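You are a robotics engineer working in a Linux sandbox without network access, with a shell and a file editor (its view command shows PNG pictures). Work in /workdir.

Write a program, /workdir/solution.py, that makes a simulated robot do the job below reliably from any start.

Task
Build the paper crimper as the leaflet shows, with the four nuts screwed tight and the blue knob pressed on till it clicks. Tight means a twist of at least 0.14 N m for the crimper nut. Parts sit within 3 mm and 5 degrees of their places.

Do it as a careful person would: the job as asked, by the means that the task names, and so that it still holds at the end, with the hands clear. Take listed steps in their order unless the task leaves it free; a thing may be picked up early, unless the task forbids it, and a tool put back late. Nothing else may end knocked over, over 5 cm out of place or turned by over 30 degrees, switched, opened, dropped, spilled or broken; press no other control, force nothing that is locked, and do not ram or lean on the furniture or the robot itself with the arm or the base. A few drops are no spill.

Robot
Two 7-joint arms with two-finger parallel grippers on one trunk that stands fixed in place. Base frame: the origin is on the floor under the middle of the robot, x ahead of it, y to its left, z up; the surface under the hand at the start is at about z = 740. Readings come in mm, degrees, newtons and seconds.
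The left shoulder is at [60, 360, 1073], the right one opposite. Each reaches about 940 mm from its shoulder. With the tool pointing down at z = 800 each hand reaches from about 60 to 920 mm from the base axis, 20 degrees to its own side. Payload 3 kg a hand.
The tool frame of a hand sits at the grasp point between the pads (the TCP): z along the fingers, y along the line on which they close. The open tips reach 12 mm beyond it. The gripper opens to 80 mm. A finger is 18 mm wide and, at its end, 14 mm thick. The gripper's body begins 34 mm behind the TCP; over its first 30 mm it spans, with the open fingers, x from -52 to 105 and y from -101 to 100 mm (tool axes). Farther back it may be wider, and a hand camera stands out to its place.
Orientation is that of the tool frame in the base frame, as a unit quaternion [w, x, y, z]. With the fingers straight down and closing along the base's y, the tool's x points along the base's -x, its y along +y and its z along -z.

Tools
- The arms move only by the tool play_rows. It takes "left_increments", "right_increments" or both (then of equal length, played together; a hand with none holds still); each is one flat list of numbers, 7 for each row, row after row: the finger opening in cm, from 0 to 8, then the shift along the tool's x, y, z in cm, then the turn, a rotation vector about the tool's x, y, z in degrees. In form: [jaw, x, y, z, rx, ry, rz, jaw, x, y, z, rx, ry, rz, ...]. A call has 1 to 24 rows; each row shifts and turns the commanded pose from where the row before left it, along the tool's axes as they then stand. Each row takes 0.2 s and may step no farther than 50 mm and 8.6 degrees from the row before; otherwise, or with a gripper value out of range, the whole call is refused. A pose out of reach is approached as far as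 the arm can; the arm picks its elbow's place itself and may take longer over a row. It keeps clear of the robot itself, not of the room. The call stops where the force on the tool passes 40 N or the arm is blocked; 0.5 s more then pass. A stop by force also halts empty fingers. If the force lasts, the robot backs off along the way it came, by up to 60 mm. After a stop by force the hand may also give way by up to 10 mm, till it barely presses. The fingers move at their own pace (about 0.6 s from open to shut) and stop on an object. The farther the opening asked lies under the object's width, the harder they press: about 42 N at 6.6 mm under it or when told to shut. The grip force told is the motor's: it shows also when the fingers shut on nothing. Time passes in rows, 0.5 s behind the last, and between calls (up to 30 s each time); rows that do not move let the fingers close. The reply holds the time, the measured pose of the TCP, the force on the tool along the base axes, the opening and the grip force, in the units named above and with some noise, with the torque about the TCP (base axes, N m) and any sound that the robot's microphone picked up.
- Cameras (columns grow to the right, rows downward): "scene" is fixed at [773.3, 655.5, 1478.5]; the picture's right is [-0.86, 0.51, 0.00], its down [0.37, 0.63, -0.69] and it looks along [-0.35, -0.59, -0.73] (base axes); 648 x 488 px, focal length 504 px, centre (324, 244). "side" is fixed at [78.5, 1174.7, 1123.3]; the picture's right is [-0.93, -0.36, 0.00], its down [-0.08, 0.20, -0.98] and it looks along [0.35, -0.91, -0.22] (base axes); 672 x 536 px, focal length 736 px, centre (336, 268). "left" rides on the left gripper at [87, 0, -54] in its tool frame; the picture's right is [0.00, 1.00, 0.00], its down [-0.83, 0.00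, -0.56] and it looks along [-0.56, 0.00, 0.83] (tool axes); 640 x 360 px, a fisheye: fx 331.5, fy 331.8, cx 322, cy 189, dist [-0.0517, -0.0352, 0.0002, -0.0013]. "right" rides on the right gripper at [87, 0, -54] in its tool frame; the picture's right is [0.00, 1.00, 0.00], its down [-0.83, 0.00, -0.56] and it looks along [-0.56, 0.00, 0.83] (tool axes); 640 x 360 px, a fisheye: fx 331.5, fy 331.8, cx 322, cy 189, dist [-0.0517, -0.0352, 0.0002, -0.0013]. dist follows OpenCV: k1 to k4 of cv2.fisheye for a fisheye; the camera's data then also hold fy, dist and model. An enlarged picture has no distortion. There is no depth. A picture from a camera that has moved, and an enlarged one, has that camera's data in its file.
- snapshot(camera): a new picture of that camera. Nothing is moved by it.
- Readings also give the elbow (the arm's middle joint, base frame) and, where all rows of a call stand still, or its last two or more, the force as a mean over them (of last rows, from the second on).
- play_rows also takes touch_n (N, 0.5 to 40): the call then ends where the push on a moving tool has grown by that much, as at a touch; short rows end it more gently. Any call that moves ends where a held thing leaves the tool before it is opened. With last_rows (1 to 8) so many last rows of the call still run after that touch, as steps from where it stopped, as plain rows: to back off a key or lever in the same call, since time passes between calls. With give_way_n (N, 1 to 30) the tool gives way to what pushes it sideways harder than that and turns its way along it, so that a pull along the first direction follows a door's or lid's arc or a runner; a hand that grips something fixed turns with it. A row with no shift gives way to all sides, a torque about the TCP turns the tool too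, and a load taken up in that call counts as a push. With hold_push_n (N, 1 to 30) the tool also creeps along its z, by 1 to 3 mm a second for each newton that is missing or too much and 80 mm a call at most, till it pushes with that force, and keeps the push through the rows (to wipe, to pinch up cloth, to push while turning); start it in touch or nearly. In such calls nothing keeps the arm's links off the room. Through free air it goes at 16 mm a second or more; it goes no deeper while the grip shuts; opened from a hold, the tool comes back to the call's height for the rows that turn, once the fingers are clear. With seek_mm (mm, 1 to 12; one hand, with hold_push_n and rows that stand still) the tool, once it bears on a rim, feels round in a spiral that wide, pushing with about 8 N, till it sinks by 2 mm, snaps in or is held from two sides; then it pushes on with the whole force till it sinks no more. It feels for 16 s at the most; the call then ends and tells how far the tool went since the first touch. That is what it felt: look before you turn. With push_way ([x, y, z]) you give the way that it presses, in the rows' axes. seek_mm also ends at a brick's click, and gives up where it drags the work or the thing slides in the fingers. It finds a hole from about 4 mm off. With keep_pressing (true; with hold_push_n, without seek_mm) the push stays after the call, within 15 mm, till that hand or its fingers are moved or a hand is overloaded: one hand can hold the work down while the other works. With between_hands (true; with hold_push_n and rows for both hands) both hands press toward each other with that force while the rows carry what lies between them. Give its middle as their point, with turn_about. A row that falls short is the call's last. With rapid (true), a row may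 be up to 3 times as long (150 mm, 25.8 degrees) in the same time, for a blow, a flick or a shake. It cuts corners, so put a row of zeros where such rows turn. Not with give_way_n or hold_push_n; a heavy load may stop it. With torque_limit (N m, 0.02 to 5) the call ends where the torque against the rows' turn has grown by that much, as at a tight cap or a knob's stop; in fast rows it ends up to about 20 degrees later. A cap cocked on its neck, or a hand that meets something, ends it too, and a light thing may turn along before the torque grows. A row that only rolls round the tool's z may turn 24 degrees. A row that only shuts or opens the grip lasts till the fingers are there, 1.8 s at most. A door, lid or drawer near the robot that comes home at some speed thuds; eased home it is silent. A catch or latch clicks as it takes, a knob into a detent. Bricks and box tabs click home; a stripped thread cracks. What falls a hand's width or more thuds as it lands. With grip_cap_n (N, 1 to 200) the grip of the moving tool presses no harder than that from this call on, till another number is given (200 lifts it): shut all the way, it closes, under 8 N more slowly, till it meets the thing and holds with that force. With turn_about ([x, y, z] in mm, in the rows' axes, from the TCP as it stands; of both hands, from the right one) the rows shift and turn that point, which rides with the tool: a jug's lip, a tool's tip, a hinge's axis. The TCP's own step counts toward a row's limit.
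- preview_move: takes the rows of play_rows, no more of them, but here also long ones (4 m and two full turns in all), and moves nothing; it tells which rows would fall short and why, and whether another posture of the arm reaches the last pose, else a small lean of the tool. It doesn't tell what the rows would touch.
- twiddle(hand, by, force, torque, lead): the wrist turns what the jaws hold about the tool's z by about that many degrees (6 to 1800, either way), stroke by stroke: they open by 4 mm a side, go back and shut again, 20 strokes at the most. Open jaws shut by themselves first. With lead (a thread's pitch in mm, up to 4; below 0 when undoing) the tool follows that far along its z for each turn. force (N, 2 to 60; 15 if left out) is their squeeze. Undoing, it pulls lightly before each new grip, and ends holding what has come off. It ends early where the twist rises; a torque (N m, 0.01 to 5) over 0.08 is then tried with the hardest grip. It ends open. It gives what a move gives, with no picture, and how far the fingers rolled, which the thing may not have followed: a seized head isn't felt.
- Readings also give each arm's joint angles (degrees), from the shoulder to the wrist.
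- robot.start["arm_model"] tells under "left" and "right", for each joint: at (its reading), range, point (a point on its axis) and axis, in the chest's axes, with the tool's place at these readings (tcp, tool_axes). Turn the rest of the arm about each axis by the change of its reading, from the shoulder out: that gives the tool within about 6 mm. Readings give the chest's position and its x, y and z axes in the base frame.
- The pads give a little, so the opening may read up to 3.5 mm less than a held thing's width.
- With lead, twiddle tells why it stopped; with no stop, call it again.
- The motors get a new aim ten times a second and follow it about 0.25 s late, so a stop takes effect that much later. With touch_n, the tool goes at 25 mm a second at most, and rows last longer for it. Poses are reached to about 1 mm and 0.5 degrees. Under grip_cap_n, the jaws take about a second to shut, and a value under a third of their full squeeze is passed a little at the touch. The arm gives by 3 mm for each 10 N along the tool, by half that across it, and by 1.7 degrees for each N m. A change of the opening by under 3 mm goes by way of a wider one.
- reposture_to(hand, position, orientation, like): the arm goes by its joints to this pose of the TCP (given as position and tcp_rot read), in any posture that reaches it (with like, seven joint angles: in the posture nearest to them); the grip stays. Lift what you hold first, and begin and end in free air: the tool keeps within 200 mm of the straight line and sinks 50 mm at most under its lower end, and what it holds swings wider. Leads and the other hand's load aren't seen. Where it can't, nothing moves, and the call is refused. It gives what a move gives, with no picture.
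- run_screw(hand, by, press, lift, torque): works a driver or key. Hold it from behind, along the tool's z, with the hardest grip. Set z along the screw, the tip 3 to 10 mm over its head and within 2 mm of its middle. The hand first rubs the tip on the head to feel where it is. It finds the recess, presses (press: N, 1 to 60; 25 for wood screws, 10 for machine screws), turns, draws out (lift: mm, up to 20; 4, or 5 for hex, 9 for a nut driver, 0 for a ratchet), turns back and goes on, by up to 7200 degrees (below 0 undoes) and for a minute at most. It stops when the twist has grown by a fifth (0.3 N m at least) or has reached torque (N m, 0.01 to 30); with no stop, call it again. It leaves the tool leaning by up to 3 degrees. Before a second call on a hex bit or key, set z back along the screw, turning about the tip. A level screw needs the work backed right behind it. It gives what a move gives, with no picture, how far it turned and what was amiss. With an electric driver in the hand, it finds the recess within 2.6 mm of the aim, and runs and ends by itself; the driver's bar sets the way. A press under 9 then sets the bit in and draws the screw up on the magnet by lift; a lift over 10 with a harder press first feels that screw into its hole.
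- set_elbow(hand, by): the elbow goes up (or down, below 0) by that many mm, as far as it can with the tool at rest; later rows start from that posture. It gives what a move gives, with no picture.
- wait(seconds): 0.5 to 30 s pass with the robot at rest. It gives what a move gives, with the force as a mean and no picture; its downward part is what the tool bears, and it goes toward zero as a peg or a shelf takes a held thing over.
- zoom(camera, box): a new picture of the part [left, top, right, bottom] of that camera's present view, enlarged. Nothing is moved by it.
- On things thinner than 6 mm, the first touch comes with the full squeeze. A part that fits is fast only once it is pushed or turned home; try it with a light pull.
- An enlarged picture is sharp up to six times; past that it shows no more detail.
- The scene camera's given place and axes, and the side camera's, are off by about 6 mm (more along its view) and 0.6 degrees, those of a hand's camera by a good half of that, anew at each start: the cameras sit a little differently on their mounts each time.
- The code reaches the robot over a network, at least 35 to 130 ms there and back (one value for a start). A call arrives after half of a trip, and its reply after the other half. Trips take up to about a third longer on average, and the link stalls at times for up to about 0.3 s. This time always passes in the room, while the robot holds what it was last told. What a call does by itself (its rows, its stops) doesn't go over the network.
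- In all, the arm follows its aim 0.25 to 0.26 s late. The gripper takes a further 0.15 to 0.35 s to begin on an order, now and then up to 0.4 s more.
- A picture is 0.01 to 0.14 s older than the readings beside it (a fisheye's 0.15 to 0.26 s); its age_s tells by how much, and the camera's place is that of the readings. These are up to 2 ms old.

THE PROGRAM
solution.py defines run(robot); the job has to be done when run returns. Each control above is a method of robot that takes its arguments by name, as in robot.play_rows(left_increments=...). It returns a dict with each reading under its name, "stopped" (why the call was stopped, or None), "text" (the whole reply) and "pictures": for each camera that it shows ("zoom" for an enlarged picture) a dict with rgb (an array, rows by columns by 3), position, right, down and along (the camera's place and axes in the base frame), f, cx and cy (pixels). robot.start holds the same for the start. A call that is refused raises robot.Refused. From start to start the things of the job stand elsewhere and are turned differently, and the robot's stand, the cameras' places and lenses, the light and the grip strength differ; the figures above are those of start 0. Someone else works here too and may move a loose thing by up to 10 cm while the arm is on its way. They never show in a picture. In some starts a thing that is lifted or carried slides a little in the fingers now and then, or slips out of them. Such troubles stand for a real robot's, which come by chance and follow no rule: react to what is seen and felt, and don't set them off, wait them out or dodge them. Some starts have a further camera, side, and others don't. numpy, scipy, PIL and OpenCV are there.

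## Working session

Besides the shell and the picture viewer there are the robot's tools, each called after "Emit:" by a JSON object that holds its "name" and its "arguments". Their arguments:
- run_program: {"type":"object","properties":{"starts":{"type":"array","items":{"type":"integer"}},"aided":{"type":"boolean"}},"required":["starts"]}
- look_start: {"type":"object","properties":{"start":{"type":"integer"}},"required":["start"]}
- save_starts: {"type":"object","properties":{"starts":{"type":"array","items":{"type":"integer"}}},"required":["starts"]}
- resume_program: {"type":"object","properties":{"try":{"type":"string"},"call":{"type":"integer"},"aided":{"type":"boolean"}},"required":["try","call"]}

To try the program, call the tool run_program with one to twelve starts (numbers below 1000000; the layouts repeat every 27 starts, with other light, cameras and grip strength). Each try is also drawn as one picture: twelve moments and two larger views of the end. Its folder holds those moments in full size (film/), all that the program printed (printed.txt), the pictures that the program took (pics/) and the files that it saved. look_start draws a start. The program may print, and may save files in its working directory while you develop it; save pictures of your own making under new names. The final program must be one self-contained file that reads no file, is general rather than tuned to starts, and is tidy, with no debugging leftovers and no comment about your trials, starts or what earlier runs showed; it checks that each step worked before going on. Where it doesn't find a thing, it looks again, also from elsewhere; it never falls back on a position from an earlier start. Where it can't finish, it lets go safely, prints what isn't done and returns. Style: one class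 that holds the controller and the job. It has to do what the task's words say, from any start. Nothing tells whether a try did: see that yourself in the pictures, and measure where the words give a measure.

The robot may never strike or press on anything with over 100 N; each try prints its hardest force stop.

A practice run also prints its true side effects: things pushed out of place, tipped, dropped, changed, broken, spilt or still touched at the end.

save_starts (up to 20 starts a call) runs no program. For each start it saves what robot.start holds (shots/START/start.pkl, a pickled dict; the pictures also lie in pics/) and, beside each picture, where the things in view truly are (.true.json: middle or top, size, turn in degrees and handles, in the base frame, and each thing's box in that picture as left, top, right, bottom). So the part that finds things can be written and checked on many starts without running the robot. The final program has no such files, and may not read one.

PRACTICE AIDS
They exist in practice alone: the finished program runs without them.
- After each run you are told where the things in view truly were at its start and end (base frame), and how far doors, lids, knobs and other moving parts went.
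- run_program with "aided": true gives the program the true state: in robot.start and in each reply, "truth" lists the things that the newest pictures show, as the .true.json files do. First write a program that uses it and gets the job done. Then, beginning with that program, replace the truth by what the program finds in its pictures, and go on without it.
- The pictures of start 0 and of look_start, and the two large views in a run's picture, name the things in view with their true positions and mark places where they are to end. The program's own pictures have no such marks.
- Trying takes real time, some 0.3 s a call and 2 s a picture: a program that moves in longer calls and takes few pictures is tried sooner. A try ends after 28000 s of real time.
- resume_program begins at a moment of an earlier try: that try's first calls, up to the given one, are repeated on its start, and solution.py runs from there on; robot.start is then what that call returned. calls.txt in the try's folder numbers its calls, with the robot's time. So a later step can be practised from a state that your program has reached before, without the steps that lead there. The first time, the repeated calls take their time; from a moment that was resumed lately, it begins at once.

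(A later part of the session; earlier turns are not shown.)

View /workdir/v/a.png

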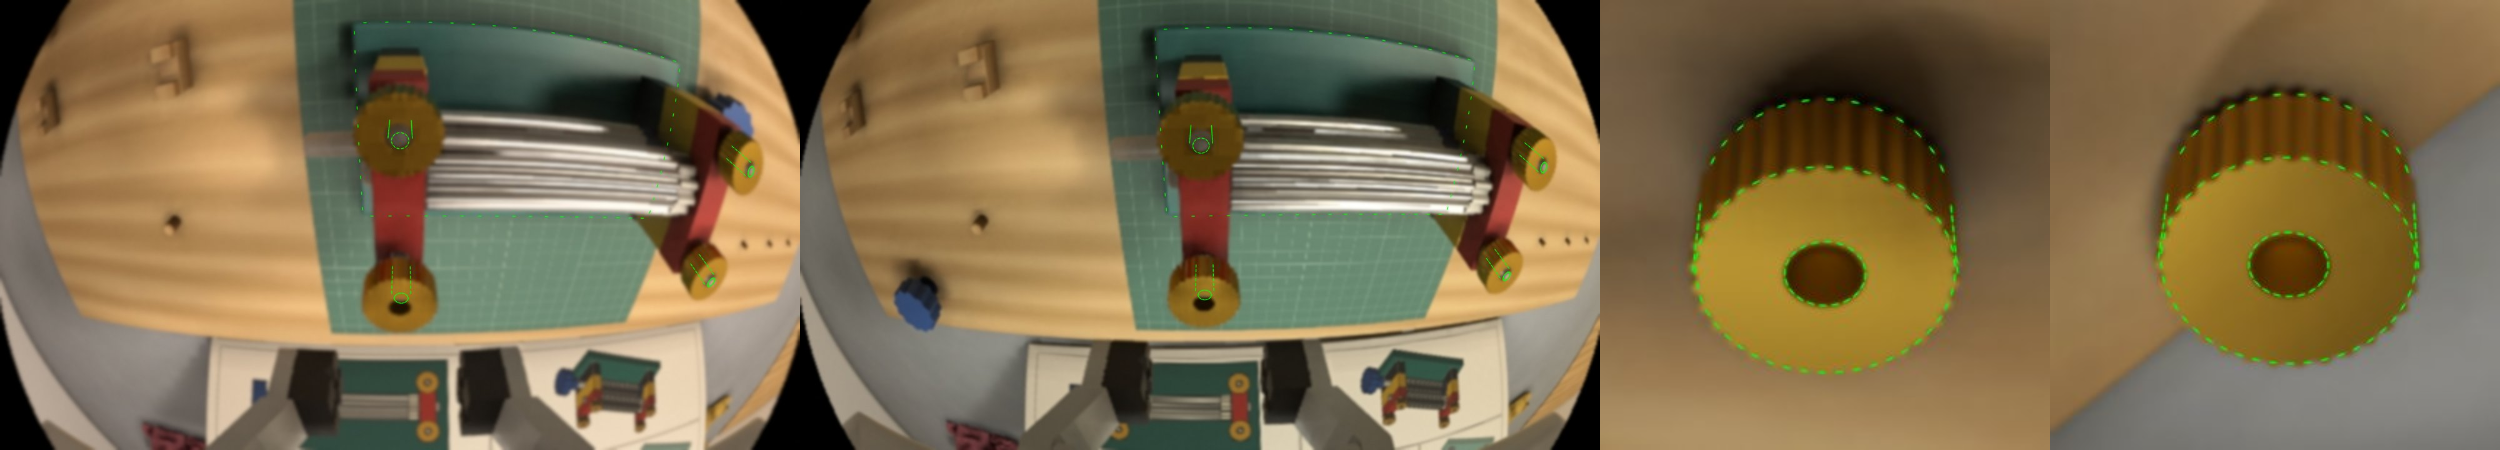

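```bash
cd /workdir; ls; wc -l src/*.py; cat src/10_head.py src/20_geom.py
```

```text
armsim.py
cal0.py
calls.py
data.py
dev.py
dev_collect.py
exp1.py
exp2.py
fake.py
fk.sh
grid.py
kin0.py
lg.sh
lib0.py
lib1.py
log.txt
mk.sh
mont.py
pics
rp.py
runs
shots
show_truth.py
solution.py
src
src_015
src_016
start0
sub.py
t1.py
t2.py
t3.py
t4.py
t5.py
t6.py
t_big.py
t_cal.py
t_cal2.py
t_cal3.py
t_col.py
t_dbg.py
t_find.py
t_fit.py
t_gear.py
t_ik.py
t_kin.py
t_knob.py
t_list.py
t_map.py
t_one.py
t_par.py
t_par2.py
t_res.py
t_roll.py
t_seen.py
t_sheet.py
t_spot.py
t_stand.py
t_wall.py
tab.py
truths.py
v
vis0.py
   77 src/10_head.py
  213 src/20_geom.py
   45 src/30_view.py
  201 src/35_fit.py
  113 src/40_map.py
   46 src/45_grasp.py
  181 src/50_motion.py
  188 src/60_looking.py
  252 src/70_handling.py
   80 src/80_job.py
 1396 total
"""Builds the paper crimper shown on the leaflet.

The hand cameras are calibrated on the four posts. Every part is then found by its colour, measured
by fitting its edges, picked with a grasp that clears everything known, measured again in the
fingers and set in its place under a force guard. A part that lies wrongly or out of reach is first
stood upright on a free spot. Lengths are in mm and angles in degrees; a pose is a 4 x 4 matrix.
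"""
from contextlib import suppress
from itertools import islice, product
from types import SimpleNamespace

import cv2
import numpy as np
from numpy.linalg import inv, norm
from scipy.optimize import least_squares
from scipy.spatial.transform import Rotation

HANDS = ("left", "right")
OTHER = {"left": "right", "right": "left"}
SIDE = {"left": 1, "right": -1}

TABLE_Z = 740.0
BOARD_THICKNESS = 9.0
FINGER_ROOM = 9.0
TOUCH = 4.0
# The twist asked of a nut, turn by turn of the job; a weak grip may slip before the first is reached.
TORQUES = 5 * (0.19,) + 4 * (0.165,)

# The crimper's frame lies on the board under the middle of the base: x away from its front, y to the left.
PLATE_TOP = 14.0
POST_TOP = 98.0
TIGHT_NUT_Z = 88.5
POST_X, POST_Y = 25.0, 62.0
POSTS = [(x, y) for y in (POST_Y, -POST_Y) for x in (POST_X, -POST_X)]
# The board bears four forks for the rollers, and a wall stands to its right.
FORKS = list(product((-40, -110), (-174, -296)))
WALL_Y = -610.0

# A bearing's frame has x along its length and z up; round parts have z along their axis.
LOWER, MIDDLE, CAP = "lower bearing", "middle bearing", "bearing cap"
DRIVE, TOP, NUT, KNOB = "drive roller", "top roller", "nut", "knob"
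BASE, BOARD, LEAFLET = "base", "board", "leaflet"
BEARINGS, ROLLERS = (LOWER, MIDDLE, CAP), (DRIVE, TOP)
HALF = {LOWER: (35, 8, 12), MIDDLE: (35, 8, 13.5), CAP: (35, 8, 8), NUT: (11, 11, 7.5),
        KNOB: (20.5, 20.5, 15.5), DRIVE: (13, 13, 52), TOP: (13, 13, 52)}
BEVEL = 0.15
NOTCHED_FACES = {LOWER: (1,), MIDDLE: (1, -1), CAP: (-1,)}
ROUND_OUTLINE = {NUT: [(7, -7.5), (10.5, -2.5), (10.5, 7.5)], KNOB: [(10, -15.5), (20, -0.5), (20, 15.5)],
                 DRIVE: [(13, -52), (13, 52)], TOP: [(13, -52), (13, 52)]}
FOOTPRINT = {LOWER: (35, 9), MIDDLE: (35, 9), CAP: (35, 9), NUT: (10, 10), KNOB: (19, 19),
             DRIVE: (48, 12), TOP: (48, 12)}
# Where round parts are held: the height on the axis, how far the TCP stays behind that, and the width.
ROUND_GRIP = {NUT: (2.5, 5, 21.5), KNOB: (7.5, 2, 40), DRIVE: (0, 2, 26), TOP: (0, 2, 26)}
SHAFT_ENDS = {DRIVE: (-100.3, 74.3), TOP: (-74.3, 74.3)}

# Log red, green and blue are mixed into brightness, redness and yellowness.
FEATURE_MIX = np.float32([[1 / 3, 1, 0.5], [1 / 3, -1, 0.5], [1 / 3, 0, -1]])
FAINT_EDGE = 0.02
# How much brightness counts beside colour for the edges of a thing.
SHADING = {LOWER: 1.0, MIDDLE: 0.3, CAP: 0.3, NUT: 0.1, KNOB: 0.3, DRIVE: 0.3, TOP: 0.3, BASE: 1.0}
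# The least score at which a part counts as seen in its seat.
SEEN = {LOWER: 0.48, MIDDLE: 0.48, CAP: 0.48, NUT: 0.38, KNOB: 0.4, DRIVE: 0.33, TOP: 0.33}
SEARCH_STAGES = ((1, 5), (0.6, 5), (0.4, 5), (0.25, 2), (0.15, 2))

# The heights at which a hand may cross the table, each with a bow toward the robot.
CROSSINGS = ((0, 0), (840, 0), (870, 0), (900, 0), (940, 0), (900, 10), (940, 20), (1000, 10), (1050, 0))
AWKWARD = 1.3

SURVEY_STOPS = (("right", 680, -280), ("right", 360, -280), ("left", 680, 380), ("left", 360, 380),
                ("left", 360, 60), ("left", 680, 60))
SURVEY_SHIFTS = ((0, 0), (-50, 90), (40, -90))
# Distance, twist, swing and sideways shift of the poses from which a camera is calibrated.
CALIBRATION_STOPS = ((240, 0, (0, 0, 0), 80), (240, 0, (0, 0, 0), -80), (190, 70, (0, 0, 0), 0),
                     (190, 0, (25, 0, 0), 0), (190, 0, (-25, 0, 0), 0), (190, -70, (0, 0, 0), 0),
                     (170, 0, (0, -12, 0), 0))


# ---------------------------------------------------------------- poses and boxes

def pose(rotation=None, position=(0, 0, 0)):
    matrix = np.eye(4)
    if rotation is not None:
        matrix[:3, :3] = rotation
    matrix[:3, 3] = position
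    return matrix


def shift(x=0.0, y=0.0, z=0.0):
    return pose(None, (x, y, z))


def turn(x=0.0, y=0.0, z=0.0):
    """The pose that turns by this rotation vector."""
    return pose(cv2.Rodrigues(np.radians([float(x), float(y), float(z)]))[0])


def rotation_vector(matrix):
    return Rotation.from_matrix(matrix[..., :3, :3]).as_rotvec(degrees=True)


def apply(matrix, points):
    return np.asarray(points, float) @ matrix[:3, :3].T + matrix[:3, 3]


def unit(vector):
    return vector / np.maximum(norm(vector, axis=-1, keepdims=True), 1e-9)


def lean_of(axes):
    """The angle between directions and straight up."""
    return np.degrees(np.arccos(np.clip(axes[..., 2], -1, 1)))


def apart(first, second):
    """The level distance between two poses."""
    return norm(first[:2, 3] - second[:2, 3])


def raised(matrix, height):
    return shift(z=max(0, height - matrix[2, 3])) @ matrix


def heading(matrix):
    return np.degrees(np.arctan2(matrix[1, 0], matrix[0, 0]))


X, Y, Z = np.eye(3)
SHOULDER = np.array([60.0, 360.0, 1073.0])
BENDING = [0, 1, 3, 4, 5, 6]
DOWN = pose(np.diag([-1.0, 1.0, -1.0]))
MOUNT = pose(np.array([[0, -0.8270, -0.5622], [1, 0, 0], [0, -0.5622, 0.8270]]), (87, 0, -54.3))


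def tool_pose(position, twist=0.0, swing=(0, 0, 0)):
    """A tool that points down, is twisted about the vertical and then swung aside."""
    return shift(*position) @ turn(*swing) @ turn(z=twist) @ DOWN


def azimuth(hand, position):
    """The direction in which a place lies from a shoulder."""
    away = position - SHOULDER * (1, SIDE[hand], 1)
    return np.degrees(np.arctan2(away[..., 1], away[..., 0]))


def wrist_of(hand, tools):
    """Roughly where the wrist is at tool poses, counted from the shoulder, and how far it is bent and wound."""
    along = tools[..., :3, 2]
    flange = tools[..., :3, 3] - 207 * along - SHOULDER * (1, SIDE[hand], 1)
    forearm = unit(unit(flange) - 0.8 * Z)
    hinge = np.cross(forearm, along) + 0.3 * unit(np.cross(Z, flange))
    roll = np.degrees(np.arctan2((hinge * tools[..., :3, 0]).sum(-1), (hinge * tools[..., :3, 1]).sum(-1)))
    bend = np.degrees(np.arccos(np.clip((forearm * along).sum(-1), -1, 1)))
    return flange - 88 * unit(np.cross(along, hinge)), bend, (45 * SIDE[hand] - roll + 180) % 360 - 180


def strain(hand, tools):
    """A quick guess of how awkward tool poses are for an arm: about 0 where they are easy, over 1 where too hard."""
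    wrist, bend, winding = wrist_of(hand, tools)
    stretch, cramp = (norm(wrist, axis=-1) - 420) / 300, (420 - norm(wrist[..., :2], axis=-1)) / 220
    return np.max([stretch, cramp, (58 - bend) / 45, abs(winding) / 155], axis=0) ** 4


def arm_poses(arm, postures):
    """The tool poses of an arm at some postures, with a point on each joint's axis and that axis."""
    frames, lines = shift(z=SHOULDER[2]), []
    for point, axis, angles in zip(arm["point"], arm["axis"], np.subtract(postures, arm["at"]).T):
        link = np.tile(np.eye(4), (len(angles), 1, 1))
        link[:, :3, :3] = Rotation.from_rotvec(np.outer(angles, axis), degrees=True).as_matrix()
        link[:, :3, 3] = point - link[:, :3, :3] @ point
        frames = frames @ link
        lines.append((frames @ np.r_[point, 1], frames @ np.r_[axis, 0]))
    points, axes = np.transpose(lines, (1, 2, 0, 3))[..., :3]
    return frames @ pose(np.transpose(arm["tool_axes"]), arm["tcp"]), points, axes


def solve_arm(arm, tool, postures):
    """Bends postures till they give a tool pose, each with its own swivel of the elbow; tells how awkward they are."""
    postures, (low, high) = np.array(postures, float), np.transpose(arm["range"])
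    for _ in range(25):
        tools, points, axes = arm_poses(arm, postures)
        miss = np.c_[(tool[:3, 3] - tools[:, :3, 3]) / 300, np.radians(rotation_vector(tool @ inv(tools)))]
        rates = np.dstack([np.cross(axes, tools[:, None, :3, 3] - points) / 300, axes])[:, BENDING].transpose(0, 2, 1)
        change = np.degrees(np.linalg.pinv(rates, 0.01) @ miss[..., None])[..., 0]
        postures[:, BENDING] += change / np.maximum(1, abs(change).max(1, keepdims=True) / 20)
        if abs(change).max() < 0.01:
            break
    room = np.minimum(postures - low, high - postures).min(1)
    agility = np.linalg.svd(rates, compute_uv=False)[:, -1]
    awkwardness = (0.12 / agility) ** 2 + 5 / np.maximum(room, 1e-3) + abs(postures[:, 2]) / 150
    return postures, np.where((norm(miss, axis=1) < 0.002) & (postures[:, 5] > 0), awkwardness, np.inf)


def line(start, end, step, step_angle=8.4):
    """Poses in even steps along a straight line."""
    way, rotation = (end - start)[:3, 3], rotation_vector(inv(start) @ end)
    count = int(np.ceil(max(norm(way) / step, norm(rotation) / step_angle) - 1e-6))
    return [shift(*way * part) @ start @ turn(*rotation * part) for part in np.linspace(0, 1, count + 1)[1:]]


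def sweep(arm, first, last, bow):
    """Postures a row apart from one to another; on the way the upper arm leans back by so many degrees."""
    parts = np.linspace(0, 1, 300)
    postures = first + np.outer(parts, last - first)
    postures[:, 1] -= bow * np.sin(np.pi * parts)
    tools = arm_poses(arm, postures)[0]
    steps = inv(tools[:-1]) @ tools[1:]
    rows = np.r_[0, np.cumsum(np.maximum(norm(steps[:, :3, 3], axis=1) / 42, norm(rotation_vector(steps), axis=1) / 7.5))]
    return postures[np.searchsorted(rows, np.linspace(0, rows[-1], int(rows[-1]) + 2))]


def facing(point, distance, twist=0.0, swing=(0, 0, 0), ahead=34.0):
    """The tool pose whose camera sees a point from that far, so many degrees ahead of the tool's axis."""
    sight = MOUNT[:3, 3] + distance * np.array([-np.sin(np.radians(ahead)), 0, np.cos(np.radians(ahead))])
    return tool_pose(point, twist, swing) @ shift(*-sight)


def box(frame, low, high):
    """A box as a 4 x 4 array: its pose, with the half sizes in the last row."""
    low, high = np.array(low, float), np.array(high, float)
    result = frame @ shift(*(low + high) / 2)
    result[3, :3] = np.abs(high - low) / 2
    return result


def moved(frame, boxes):
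    result = np.array(boxes).reshape(-1, 4, 4)
    result[:, :3] = frame[:3, :3] @ result[:, :3]
    result[:, :3, 3] += frame[:3, 3]
    return result


def corners(boxes):
    signs = np.array(list(product((-1, 1), repeat=3)))
    return np.array([(signs * b[3, :3]) @ b[:3, :3].T + b[:3, 3] for b in boxes])


def clearance(first, second):
    """The least gap between two sets of boxes, by separating axes; below 0 where they overlap."""
    first, second = np.asarray(first), np.asarray(second)
    if not len(first) or not len(second):
        return np.inf
    spans = [np.einsum("nij,nj->ni", np.abs(b[:, :3, :3]), b[:, 3, :3]) for b in (first, second)]
    apart = first[:, None, :3, 3] - second[None, :, :3, 3]
    rough = (np.abs(apart) - spans[0][:, None] - spans[1][None]).max(2)
    i, j = np.nonzero(rough < 25)
    if not len(i):
        return rough.min()
    a, b = first[i, :3, :3].transpose(0, 2, 1), second[j, :3, :3].transpose(0, 2, 1)
    axes = unit(np.concatenate([a, b, np.cross(a[:, :, None], b[:, None]).reshape(-1, 9, 3)], 1))
    gaps = np.abs(axes @ apart[i, j, :, None])[..., 0]
    for frames, halves in ((a, first[i, 3, :3]), (b, second[j, 3, :3])):
        gaps -= (np.abs(axes @ frames.transpose(0, 2, 1)) * halves[:, None]).sum(2)
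    gaps[norm(axes, axis=2) < 0.5] = -np.inf
    return min(gaps.max(1).min(), 25)


HAND_BODY = [box(np.eye(4), (-21, -102, -60), (21, 102, -34)),
             box(np.eye(4), (-31, -104, -125), (31, 102, -60)),
             box(np.eye(4), (-53, -17, -85), (-28, 17, -44)),
             box(MOUNT, (-13, -14, -28), (13, 14, 0)),
             box(np.eye(4), (30, -6, -100), (80, 6, -68)),
             box(np.eye(4), (-44, -92, -150), (44, 92, -108)),
             box(np.eye(4), (-46, -46, -270), (46, 46, -108))]

# The leaflet's frame lies on the table under the middle of its lower edge.
LEAFLET_SLOPE = turn(y=-65)
LEAFLET_FACE = [box(LEAFLET_SLOPE, (10, -220, -2), (300, 220, 0))]
LEAFLET_BODY = [box(LEAFLET_SLOPE, (0, -214, -20), (296, 214, 4)), box(np.eye(4), (80, -214, 0), (196, 214, 170))]


def finger_boxes(gap):
    return [box(np.eye(4), (-width, side * gap / 2, back), (width, side * (gap / 2 + thickness), front))
            for side in (1, -1) for width, thickness, back, front in
            ((9, 15, -9, 12), (10, 20, -14, -5), (10.5, 25, -34, -14))]


def part_boxes(kind):
    half = np.array(HALF[kind], float)
    boxes = [box(np.eye(4), -half, half)]
    if kind in ROLLERS:
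        boxes.append(box(np.eye(4), (-5, -5, SHAFT_ENDS[kind][0]), (5, 5, SHAFT_ENDS[kind][1])))
    return boxes


def lowest_point(kind, frame):
    """The height of the lowest point of a part in this pose."""
    up, half = frame[2, :3], HALF[kind]
    if kind in BEARINGS:
        return frame[2, 3] - np.abs(up) @ half
    return frame[2, 3] + min(z * up[2] - radius * norm(up[:2]) for radius, z in ROUND_OUTLINE[kind])
```

```bash
cd /workdir; cat src/30_view.py src/35_fit.py
```

```text
# ---------------------------------------------------------------- pictures

def to_pixels(lens, points):
    """Where points, given in the camera's axes, lie in its picture."""
    flat, depth = points[..., :2], np.maximum(points[..., 2:], 1)
    if "dist" not in lens:
        return flat / depth * lens["f"] + (lens["cx"] - 0.5, lens["cy"] - 0.5)
    angle = np.arctan2(norm(flat, axis=-1, keepdims=True), depth)
    angle = angle * np.polyval([*lens["dist"][::-1], 1], angle ** 2)
    return unit(flat) * angle * (lens["f"], lens["fy"]) + (lens["cx"] - 0.5, lens["cy"] - 0.5)


def camera_of(picture):
    axes = np.stack([picture["right"], picture["down"], picture["along"]], 1)
    return pose(Rotation.from_matrix(axes).as_matrix(), picture["position"])


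def make_view(picture, tool, mount, grain=1.0, shading=1.0):
    """A picture made ready for measuring, shrunk by its grain."""
    rgb = cv2.resize(picture["rgb"], None, fx=1 / grain, fy=1 / grain, interpolation=cv2.INTER_AREA)
    lens = {key: picture[key] / grain for key in ("f", "fy", "cx", "cy") if key in picture}
    mask = np.ones(rgb.shape[:2], np.float32)
    if "dist" in picture:
        lens["dist"] = picture["dist"]
        rows, columns = np.indices(mask.shape)
        mask[np.hypot(columns - lens["cx"], rows - lens["cy"]) > 0.9 * lens["f"]] = 0
    features = np.log(cv2.GaussianBlur(np.float32(rgb), (0, 0), 0.7) + 15) @ (FEATURE_MIX * np.float32([shading, 1, 1]))
    dy, dx = np.gradient(features, axis=(0, 1))
    field = np.dstack([(dx * dx - dy * dy).sum(2), 2 * (dx * dy).sum(2)])
    field /= (dx * dx + dy * dy).sum(2, keepdims=True) + FAINT_EDGE ** 2
    fields = {blur: cv2.GaussianBlur(field, (0, 0), blur + 0.6) * (1 + blur / 4) for blur in (0, 2, 5)}
    return SimpleNamespace(tool=tool, camera=tool @ mount, lens=lens, features=features, fields=fields,
                           open=cv2.erode(mask, np.ones((5, 5)), borderValue=0))


def without(view, boxes):
    """The view with these boxes masked out."""
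    mask = np.ones_like(view.open)
    for points in corners(boxes):
        between = points[:, None, None] + np.linspace(0, 0.5, 3)[:, None] * (points[:, None] - points[:, None, None])
        pixels = to_pixels(view.lens, apply(inv(view.camera), between.reshape(-1, 3)))
        cv2.fillConvexPoly(mask, cv2.convexHull(np.int32(np.clip(pixels, -9000, 9000))), 0)
    return SimpleNamespace(**{**vars(view), "open": view.open * cv2.erode(mask, np.ones((5, 5)))})


# ---------------------------------------------------------------- edge models
# An edge sample is a 5 x 3 array: its point, its direction, the normals of the two faces that meet
# there and, for the outline of a cylinder, the signed radius by which it stands off the axis.

def straight(start, end, *faces, radius=0.0, spacing=3.5):
    start, end = np.array(start, float), np.array(end, float)
    count = max(2, round(norm(end - start) / spacing))
    return [(start + (end - start) * (i + 0.5) / count, unit(end - start), faces[0], faces[-1], (radius, 0, 0))
            for i in range(count)]


def ring(centre, radius, face, count, side=None, turns=1.0, first=X, lobes=0.0):
    """Samples of a circle on a face. It is seen from one more side too: from outside, unless another is given."""
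    def point(angle):
        outward = np.cos(angle) * first + np.sin(angle) * np.cross(face, first)
        return centre + outward * (radius + lobes * np.cos(12 * angle)), outward

    return [(point(a)[0], unit(point(a + 0.01)[0] - point(a - 0.01)[0]), face,
             point(a)[1] if side is None else side, 0 * X) for a in 2 * np.pi * turns * (np.arange(count) + 0.5) / count]


def flanks(start, end, radius, spacing=3.5):
    return [edge for side in (1, -1) for edge in straight(start, end, 0 * X, radius=side * radius, spacing=spacing)]


def rectangle(x, y, z, spacing):
    return [edge for side in (1, -1) for edge in
            straight((side * x, -y, z), (side * x, y, z), Z, spacing=spacing)
            + straight((-x, side * y, z), (x, side * y, z), Z, spacing=spacing)]


def bearing_edges(kind):
    (length, width, height), edges = np.subtract(HALF[kind], BEVEL), []
    for a, b in product((1, -1), repeat=2):
        face, notched = b * HALF[kind][2], b in NOTCHED_FACES[kind]
        edges += straight((a * length, b * width, -height), (a * length, b * width, height), a * X, b * Y)
        edges += straight((a * length, -width, b * height), (a * length, width, b * height), a * X, b * Z)
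        edges += ring(np.array([a * POST_X, 0, face]), 3.65, b * Z, 14, side=b * Z)
        for end in (1, -1):
            edges += straight((end * 5.5 * notched, a * width, b * height), (end * length, a * width, b * height),
                              a * Y, b * Z, spacing=5)
        if notched:
            edges += straight((a * 5.5, -width, face), (a * 5.5, width, face), b * Z, spacing=2.5)
            edges += ring(np.array([0, a * width, face]), 5.5, a * Y, 10, side=b * Z, turns=0.5, first=a * b * X)
    return edges


def roller_edges(kind):
    def collar(z, radius, count):
        return [(point, along, outward, outward, 0 * X) for point, along, _, outward, _ in ring(z * Z, radius, Z, count)]

    edges = collar(43, 12.9, 40) + flanks(-51 * Z, 51 * Z, 13.4, spacing=10)
    for end, tip in zip((-1, 1), SHAFT_ENDS[kind]):
        edges += ring(53.3 * end * Z, 12.9, end * Z, 40) + collar(53.4 * end, 5, 24)
        edges += flanks(55 * end * Z, (tip - 2 * end) * Z, 5, spacing=2.5) + ring(tip * Z, 4.6, end * Z, 18)
    return edges


def base_edges():
    edges = rectangle(47.6, 81.6, PLATE_TOP - 0.4, 9)
    for x, y in POSTS:
        edges += ring(np.array([x, y, POST_TOP]), 2.05, Z, 12, side=Z)
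        edges += flanks((x, y, POST_TOP - 16), (x, y, POST_TOP - 1.5), 2.93, spacing=2.5)
    return edges


def edge_model(edges, discs=()):
    """Edge samples, and the discs (radius, z) that hide what lies behind them."""
    return SimpleNamespace(edges=np.array(edges, np.float32).transpose(1, 0, 2), discs=discs)


MODELS = {kind: edge_model(bearing_edges(kind)) for kind in BEARINGS}
MODELS.update({kind: edge_model(roller_edges(kind), [(12, 53.3), (12, -53.3)]) for kind in ROLLERS})
MODELS[NUT] = edge_model(
    ring(7.5 * Z, 10.6, Z, 44) + ring(-2.5 * Z, 10.6, -Z, 32) + ring(-7.5 * Z, 7, -Z, 24)
    + ring(7.5 * Z, 3.3, Z, 20, side=Z) + ring(-7.5 * Z, 3.3, -Z, 20, side=-Z)
    + flanks(-2.5 * Z, 7.5 * Z, 10.85, spacing=1.5) + flanks(-7.5 * Z, -2.5 * Z, 7, spacing=1.2), [(11, -2.5)])
MODELS[KNOB] = edge_model(
    ring(15.5 * Z, 19.4, Z, 72, lobes=1.1) + ring(-0.5 * Z, 19.4, -Z, 72, lobes=1.1) + ring(-15.5 * Z, 10, -Z, 32)
    + flanks(-15.5 * Z, -0.5 * Z, 10, spacing=1.5), [(20.5, -0.5)])
MODELS[BASE] = edge_model(base_edges())
MODELS[BOARD] = edge_model(rectangle(160, 370, 0, 12))
MODELS[LEAFLET] = edge_model([edge for y in (210, -210) for edge in
                              straight((0, y, 0), (124, y, 265), LEAFLET_SLOPE[:3, 2], spacing=6)])


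# ---------------------------------------------------------------- fitting a model to pictures

def sample(image, pixels, border=cv2.BORDER_CONSTANT):
    return cv2.remap(image, np.float32(pixels), None, cv2.INTER_LINEAR, borderMode=border)


def outline(model, view, frames):
    """For each pose and edge sample: its pixel, the direction across the edge there, and whether it shows."""
    points, directions, first, second, radii = model.edges
    into = (inv(view.camera) @ frames).astype(np.float32)
    rotations, offsets = into[:, :3, :3].transpose(0, 2, 1), into[:, None, :3, 3]
    sight = -offsets @ into[:, :3, :3] - points
    points = points + radii[:, :1] * unit(np.cross(directions, sight))
    facing_us = np.maximum((first * sight).sum(2), (second * sight).sum(2)) > 0.08 * norm(offsets, axis=2)
    shows = facing_us | (radii[:, 0] != 0)
    for radius, z in model.discs:
        along = (z - points[..., 2:]) / (sight[..., 2:] + 1e-6)
        shows &= (along[..., 0] < 0.002) | (norm((points + along * sight)[..., :2], axis=2) > radius)
    pixels = to_pixels(view.lens, points @ rotations + offsets)
    ahead = to_pixels(view.lens, (points + directions) @ rotations + offsets) - pixels
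    return pixels, unit(ahead[..., ::-1] * (1, -1)), shows & (sample(view.open, pixels) > 0.9)


def agreement(field, pixels, across):
    """How well the picture's edges run the model's way at these pixels, up to about 1."""
    values = sample(field, pixels)
    return values[..., 0] * (across[..., 0] ** 2 - across[..., 1] ** 2) + 2 * values[..., 1] * across.prod(-1)


def nearest_edges(view, pixels, across, reach):
    """How far across its own direction each sample finds an edge in the picture, and how clear that is."""
    steps = np.arange(-reach - 1, reach + 1.1, 0.5)
    line = pixels[:, None] + steps[:, None] * across[:, None]
    profile = sum(sample(view.features, line + aside * across[:, None, ::-1] * (1, -1), cv2.BORDER_REPLICATE)
                  for aside in (-1.3, 0, 1.3)) / 3
    slope = norm(profile[:, 2:] - profile[:, :-2], axis=2)
    before, here, after = slope[:, :-2], slope[:, 1:-1], slope[:, 2:]
    distance = steps[2:-2] + np.clip(0.25 * (before - after) / np.minimum(before - 2 * here + after, -1e-6), -0.5, 0.5)
    merit = np.where((here >= before) & (here > after), np.sqrt(here) * np.exp(-(distance / reach) ** 2), 0)
    best = np.arange(len(pixels)), merit.argmax(1)
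    return distance[best], (merit[best] > 0) * here[best] ** 2 / (here[best] ** 2 + FAINT_EDGE ** 2)


def fit(kind, views, guess, spread, axes=np.eye(4), search=True):
    """The pose near a guess at which a model meets the edges in the pictures.

    The spread tells how far the guess may be off: three shifts and three turns, in the given axes.
    The score is the share of the model's edges that were met; the evidence compares one model with another.
    """
    model, spread, random = MODELS[kind], np.array(spread, float), np.random.default_rng(0)
    pivot = pose(axes[:3, :3], guess[:3, 3])
    expected = 0.8 * sum(outline(model, view, guess[None])[2].sum() for view in views)

    def frames(changes):
        steps = np.tile(np.eye(4), (len(changes), 1, 1))
        steps[:, :3, :3] = Rotation.from_rotvec(changes[:, 3:] * spread[3:], degrees=True).as_matrix()
        steps[:, :3, 3] = changes[:, :3] * spread[:3]
        return pivot @ steps @ inv(pivot) @ guess

    def rate(changes, blur):
        total = count = 0
        for view in views:
            pixels, across, shows = outline(sparse, view, frames(changes))
            total = total + (agreement(view.fields[blur], pixels, across) * shows).sum(1)
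            count = count + shows.sum(1)
        return total / (np.maximum(count, expected / 2) + 5) - 0.002 * (changes ** 2).sum(1)

    def refine(change):
        for reach in (5, 4, 3, 2.5, 2, 2):
            slopes, misses, weights = [], [], []
            for view in views:
                pixels, across, shows = outline(model, view, frames(change + np.r_[[np.zeros(6)], 0.01 * np.eye(6)]))
                if shows[0].any():
                    pixels, across = pixels[:, shows[0]], across[0, shows[0]]
                    miss, clear = nearest_edges(view, pixels[0], across, reach)
                    aligned = agreement(view.fields[0], pixels[:1] + miss[:, None] * across, across)[0] > 0
                    slopes += list(((pixels[1:] - pixels[0]) * across).sum(2).T / 0.01)
                    misses += list(miss)
                    weights += list(clear * aligned / (1 + (2 * miss / reach) ** 2) ** 2)
            if len(misses) < 10:
                return SimpleNamespace(frame=guess, score=0.0, evidence=-np.inf)
            weighted = np.array(slopes).T * weights / 4
            change = change + np.linalg.solve(weighted @ slopes + np.eye(6), weighted @ misses - change)
        met, count = np.sum(weights), max(len(weights), expected)
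        return SimpleNamespace(frame=frames(change[None])[0], score=met / count,
                               evidence=met - 0.3 * count - change @ change / 4)

    best, sparse = np.zeros((1, 6)), SimpleNamespace(edges=model.edges[:, ::2], discs=model.discs)
    starts = [best[0]]
    for scatter, blur in SEARCH_STAGES if search else ():
        changes = np.r_[best, best[random.integers(len(best), size=200)] + scatter * random.normal(size=(200, 6))]
        best = changes[np.argsort(-rate(changes, blur))[:10]]
        starts = [starts[0], best[0]]
    return max(map(refine, starts), key=lambda found: found.evidence)


def calibrated(fits, base):
    """The camera mount and the base pose that best explain fits of the base from several tool poses."""
    marks = np.array([(x * grow, y * grow, z) for x, y in POSTS for grow, z in ((1, POST_TOP), (1.4, PLATE_TOP))])
    sights = [unit(apply(inv(found.view.camera) @ found.frame, marks)) for found in fits]

    def unpack(values):
        return MOUNT @ shift(*values[:3]) @ turn(*values[3:6]), base @ shift(*values[6:9]) @ turn(z=values[9])

    def misses(values):
        mount, frame = unpack(values)
        expected = [unit(apply(inv(found.view.tool @ mount) @ frame, marks)) for found in fits]
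        return np.r_[1000 * np.ravel(np.subtract(expected, sights)), values / (4, 4, 6, 0.6, 0.6, 0.6, 20, 20, 10, 5)]

    solution = least_squares(misses, np.zeros(10), loss="soft_l1")
    if np.median(abs(solution.fun)) > 2:
        raise RuntimeError("the pictures of the base do not agree")
    return unpack(solution.x)
```

```bash
cd /workdir; cat src/40_map.py src/45_grasp.py
```

```text
# ---------------------------------------------------------------- spotting parts on the table

MAP_CELL = 2.0
MAP = np.stack(np.meshgrid(np.arange(150, 950, MAP_CELL), np.arange(-700, 660, MAP_CELL), TABLE_Z + 22,
                           indexing="ij"), -1)[:, :, 0].astype(np.float32)


def map_cell(frame):
    return tuple(np.int32(np.clip((frame[:2, 3] - MAP[0, 0, :2]) / MAP_CELL, 0, np.subtract(MAP.shape[:2], 1))))


def from_above(view):
    """A picture's features laid on the map, and how steeply it sees each cell (0 where it does not)."""
    pixels = to_pixels(view.lens, apply(inv(view.camera), MAP))
    steepness = unit(view.camera[:3, 3] - MAP)[..., 2]
    return sample(view.features, pixels, cv2.BORDER_REPLICATE), steepness * (sample(view.open, pixels) > 0.9)


def greenest_place(views):
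    """The middle of the largest deep teal patch, which is the crimper's plate."""
    total, weight = 0, 1e-6
    for view in views:
        features, steepness = from_above(view)
        total, weight = total + features[..., 1:].sum(2) * steepness ** 8, weight + steepness ** 8
    tint = cv2.GaussianBlur(np.maximum(total / weight, -0.6), (0, 0), 28 / MAP_CELL)
    return MAP[np.unravel_index(tint.argmin(), tint.shape)]


def colour_masks(features, wood):
    """How much each cell looks like each kind of part, from 0 to 1, judged against the board's colour."""
    light, red, yellow = np.moveaxis(features - wood, 2, 0)
    grey = (abs(red + 0.17) < 0.1) & (abs(yellow + 0.37) < 0.17)
    around = cv2.dilate(cv2.medianBlur(light, 5), np.ones((21, 21)))
    black = grey * np.clip((np.minimum(around, 0.15) - light - 0.15) / 0.35, 0, 1)
    steel = grey * np.clip(cv2.blur(abs(light - cv2.blur(light, (3, 3))) * grey, (5, 5)) / 0.025, 0, 1) * (1 - black)
    gold = ((yellow - 2 * red > 0.2) & (yellow > -0.15)) | ((light > 0.45) & (yellow > -0.3))
    return {LOWER: black, MIDDLE: gold, CAP: (red > 0.25) & (yellow < 0.4), NUT: gold, KNOB: yellow < -0.68,
            DRIVE: steel, TOP: steel}


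def stencil(kind, angle):
    """A filter that is 1 on a lone patch of this part's size and falls with like colour around it."""
    reach = np.arange(-72, 73, 2 * MAP_CELL)
    x, y = np.moveaxis(abs(np.stack(np.meshgrid(reach, reach, indexing="ij"), -1) @ turn(z=angle)[:2, :2]), 2, 0)
    length, width = FOOTPRINT[kind]
    outside = np.maximum(x - length, y - width) if length > width else np.hypot(x, y) - length
    inner, outer = outside < -1, (outside > 9) & (outside < 16)
    if length == width:
        return np.float32(inner / inner.sum() - 3 * outer / outer.sum())
    beyond = (y < width) & (outside > 9) & (outside < 24)
    return np.float32(inner / inner.sum() - 1.3 * outer / outer.sum() - 0.6 * beyond / beyond.sum())


STENCILS = {kind: [(angle, stencil(kind, angle)) for angle in range(0, 180, 12 if length > width else 180)]
            for kind, (length, width) in FOOTPRINT.items()}


def spot(kind, mask):
    """Places where a colour mask shows a patch like this part: a level pose along it, and a score up to 1."""
    mask = cv2.resize(np.float32(mask), None, fx=0.5, fy=0.5, interpolation=cv2.INTER_AREA)
    scores = np.array([cv2.filter2D(mask, -1, stencil, borderType=cv2.BORDER_CONSTANT) for _, stencil in STENCILS[kind]])
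    best, found = scores.max(0), []
    while best.max() > 0.25:
        i, j = np.unravel_index(best.argmax(), best.shape)
        frame = shift(*MAP[2 * i, 2 * j] + (1, 1, 0)) @ turn(z=STENCILS[kind][scores[:, i, j].argmax()][0])
        found.append(SimpleNamespace(kind=kind, frame=frame, score=float(best[i, j])))
        along = frame[1::-1, 0] * np.ptp(FOOTPRINT[kind]) / (2 * MAP_CELL)
        cv2.line(best, *(np.int32(np.add((j, i), side * along)).tolist() for side in (1, -1)), 0, 12)
    return found


def lying_guesses(kind):
    """The ways in which a part may lie along a patch, the usual one first, each with its spread."""
    if kind in BEARINGS:
        return [(turn(x=roll), (5, 5, 3.5, 7, 7, 9)) for roll in ((0, 90) if kind == MIDDLE else (0, 90, 180, 270))]
    if kind in ROLLERS:
        return [(shift(x=along) @ turn(y=pitch), (6, 4, 2.5, 0.1, 1, 4)) for along in (0, 14, -14) for pitch in (90, -90)]
    flat = [(turn(x=roll) @ turn(z=phase), (5, 5, 3.5, 3, 3, 10)) for roll in (0, 180) for phase in (0, 15)]
    return flat + [(turn(z=angle) @ turn(x=75), (5, 5, 3.5, 15, 15, 20)) for angle in range(0, 360, 45)]


def gear_tint(views, frame):
    """How the colour of a roller's +z end differs from that of its ribs."""
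    across = unit(np.cross(frame[:3, 2], Z))
    arc = [12 * (Z * np.cos(angle) + across * np.sin(angle)) for angle in np.linspace(-0.6, 0.6, 15)]
    points = apply(frame, np.outer([44, 46, 48, 50, 30, 32, 34, 36], Z))[:, None] + arc
    bands = np.mean([sample(view.features, to_pixels(view.lens, apply(inv(view.camera), points))) for view in views], 0)
    return bands[:4].mean((0, 1)) - bands[4:].mean((0, 1))


def lying_pose(kind, views, patch, sight, ground):
    """The pose of the part at a patch that was seen along a line of sight, or None if there is no such part."""
    fits = []
    for lying, spread in lying_guesses(kind):
        guess = patch @ lying
        rise = ground + 6 * (kind in ROLLERS) - lowest_point(kind, guess)
        guess = shift(*sight[:2] / sight[2] * (rise + 4), rise) @ guess
        fits.append(fit(kind, views, guess, spread, patch))
    fits[0].evidence += 8 * (kind not in ROLLERS)
    best = max(fits, key=lambda found: found.evidence)
    frame = best.frame
    off_sight = np.cross(frame[:3, 3] - patch[:3, 3], sight)
    if best.score < (0.4 if kind in BEARINGS else 0.3) or norm(off_sight) > (30 if kind in ROLLERS else 12):
        return None
    if kind in ROLLERS:
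        frame = max(frame, frame @ turn(x=180), key=lambda either: norm(gear_tint(views, either)))
        if (gear_tint(views, frame)[2] < -0.25) != (kind == DRIVE):
            return None
    if kind in (NUT, *ROLLERS):
        frame = frame @ turn(z=np.degrees(np.arctan2(frame[2, 1], frame[2, 0])))
    return frame


# ---------------------------------------------------------------- grasps and seats

def grasps(kind):
    """The tool poses that hold a part, in its frame; each with the width between the pads and a cost."""
    half, found = np.array(HALF[kind]), []
    if kind in BEARINGS:
        closings = [(turn(), 0.0), (turn(z=90), 0.4), (turn(x=90), 0.4)]
    else:
        closings = [(turn(z=angle), 0.0) for angle in range(15, 195, 30 if kind == KNOB else 15)]
    for (closing, cost), angle, flip in product(closings, range(0, 360, 15), (0, 180)):
        tool = closing @ turn(y=angle) @ DOWN @ turn(z=flip)
        if kind in BEARINGS:
            height, back = 0, 1 + np.min(half / (abs(tool[:3, 2]) + 1e-9))
            width = 2 * abs(tool[:3, 1]) @ half
        else:
            height, back, width = ROUND_GRIP[kind]
        found.append((shift(z=height) @ tool @ shift(z=-back), width, cost))
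    return found


def likenesses(kind):
    """The turns after which a part looks the same."""
    if kind not in BEARINGS:
        return [turn(z=angle) for angle in range(0, 360, 30)]
    return [turn(), turn(z=180)] + [turn(x=180), turn(y=180)] * (kind == MIDDLE)


def make_seats():
    """The places of the parts in the crimper's frame, step by step as on the leaflet.

    Each has the way in, how far the part is engaged along that way, and how far it may slide by itself.
    """
    def seat(kind, frame, way=-Z):
        engaged = 15 if kind == KNOB else POST_TOP - lowest_point(kind, frame)
        return SimpleNamespace(kind=kind, frame=frame, way=way, engaged=engaged,
                               slide=engaged / 2 * (kind in BEARINGS), filled=False, done=False)

    def pair(kind, height):
        return [seat(kind, shift(0, y, height)) for y in (POST_Y, -POST_Y)]

    return [pair(LOWER, 26), [seat(DRIVE, shift(z=38) @ turn(x=-90))],
            pair(MIDDLE, 51.5), [seat(TOP, shift(z=65) @ turn(x=-90))],
            pair(CAP, 73), [seat(NUT, shift(x, y, 95)) for x, y in POSTS],
            [seat(KNOB, shift(0, -100.5, 38) @ turn(x=90) @ turn(z=15), Y)]]
```

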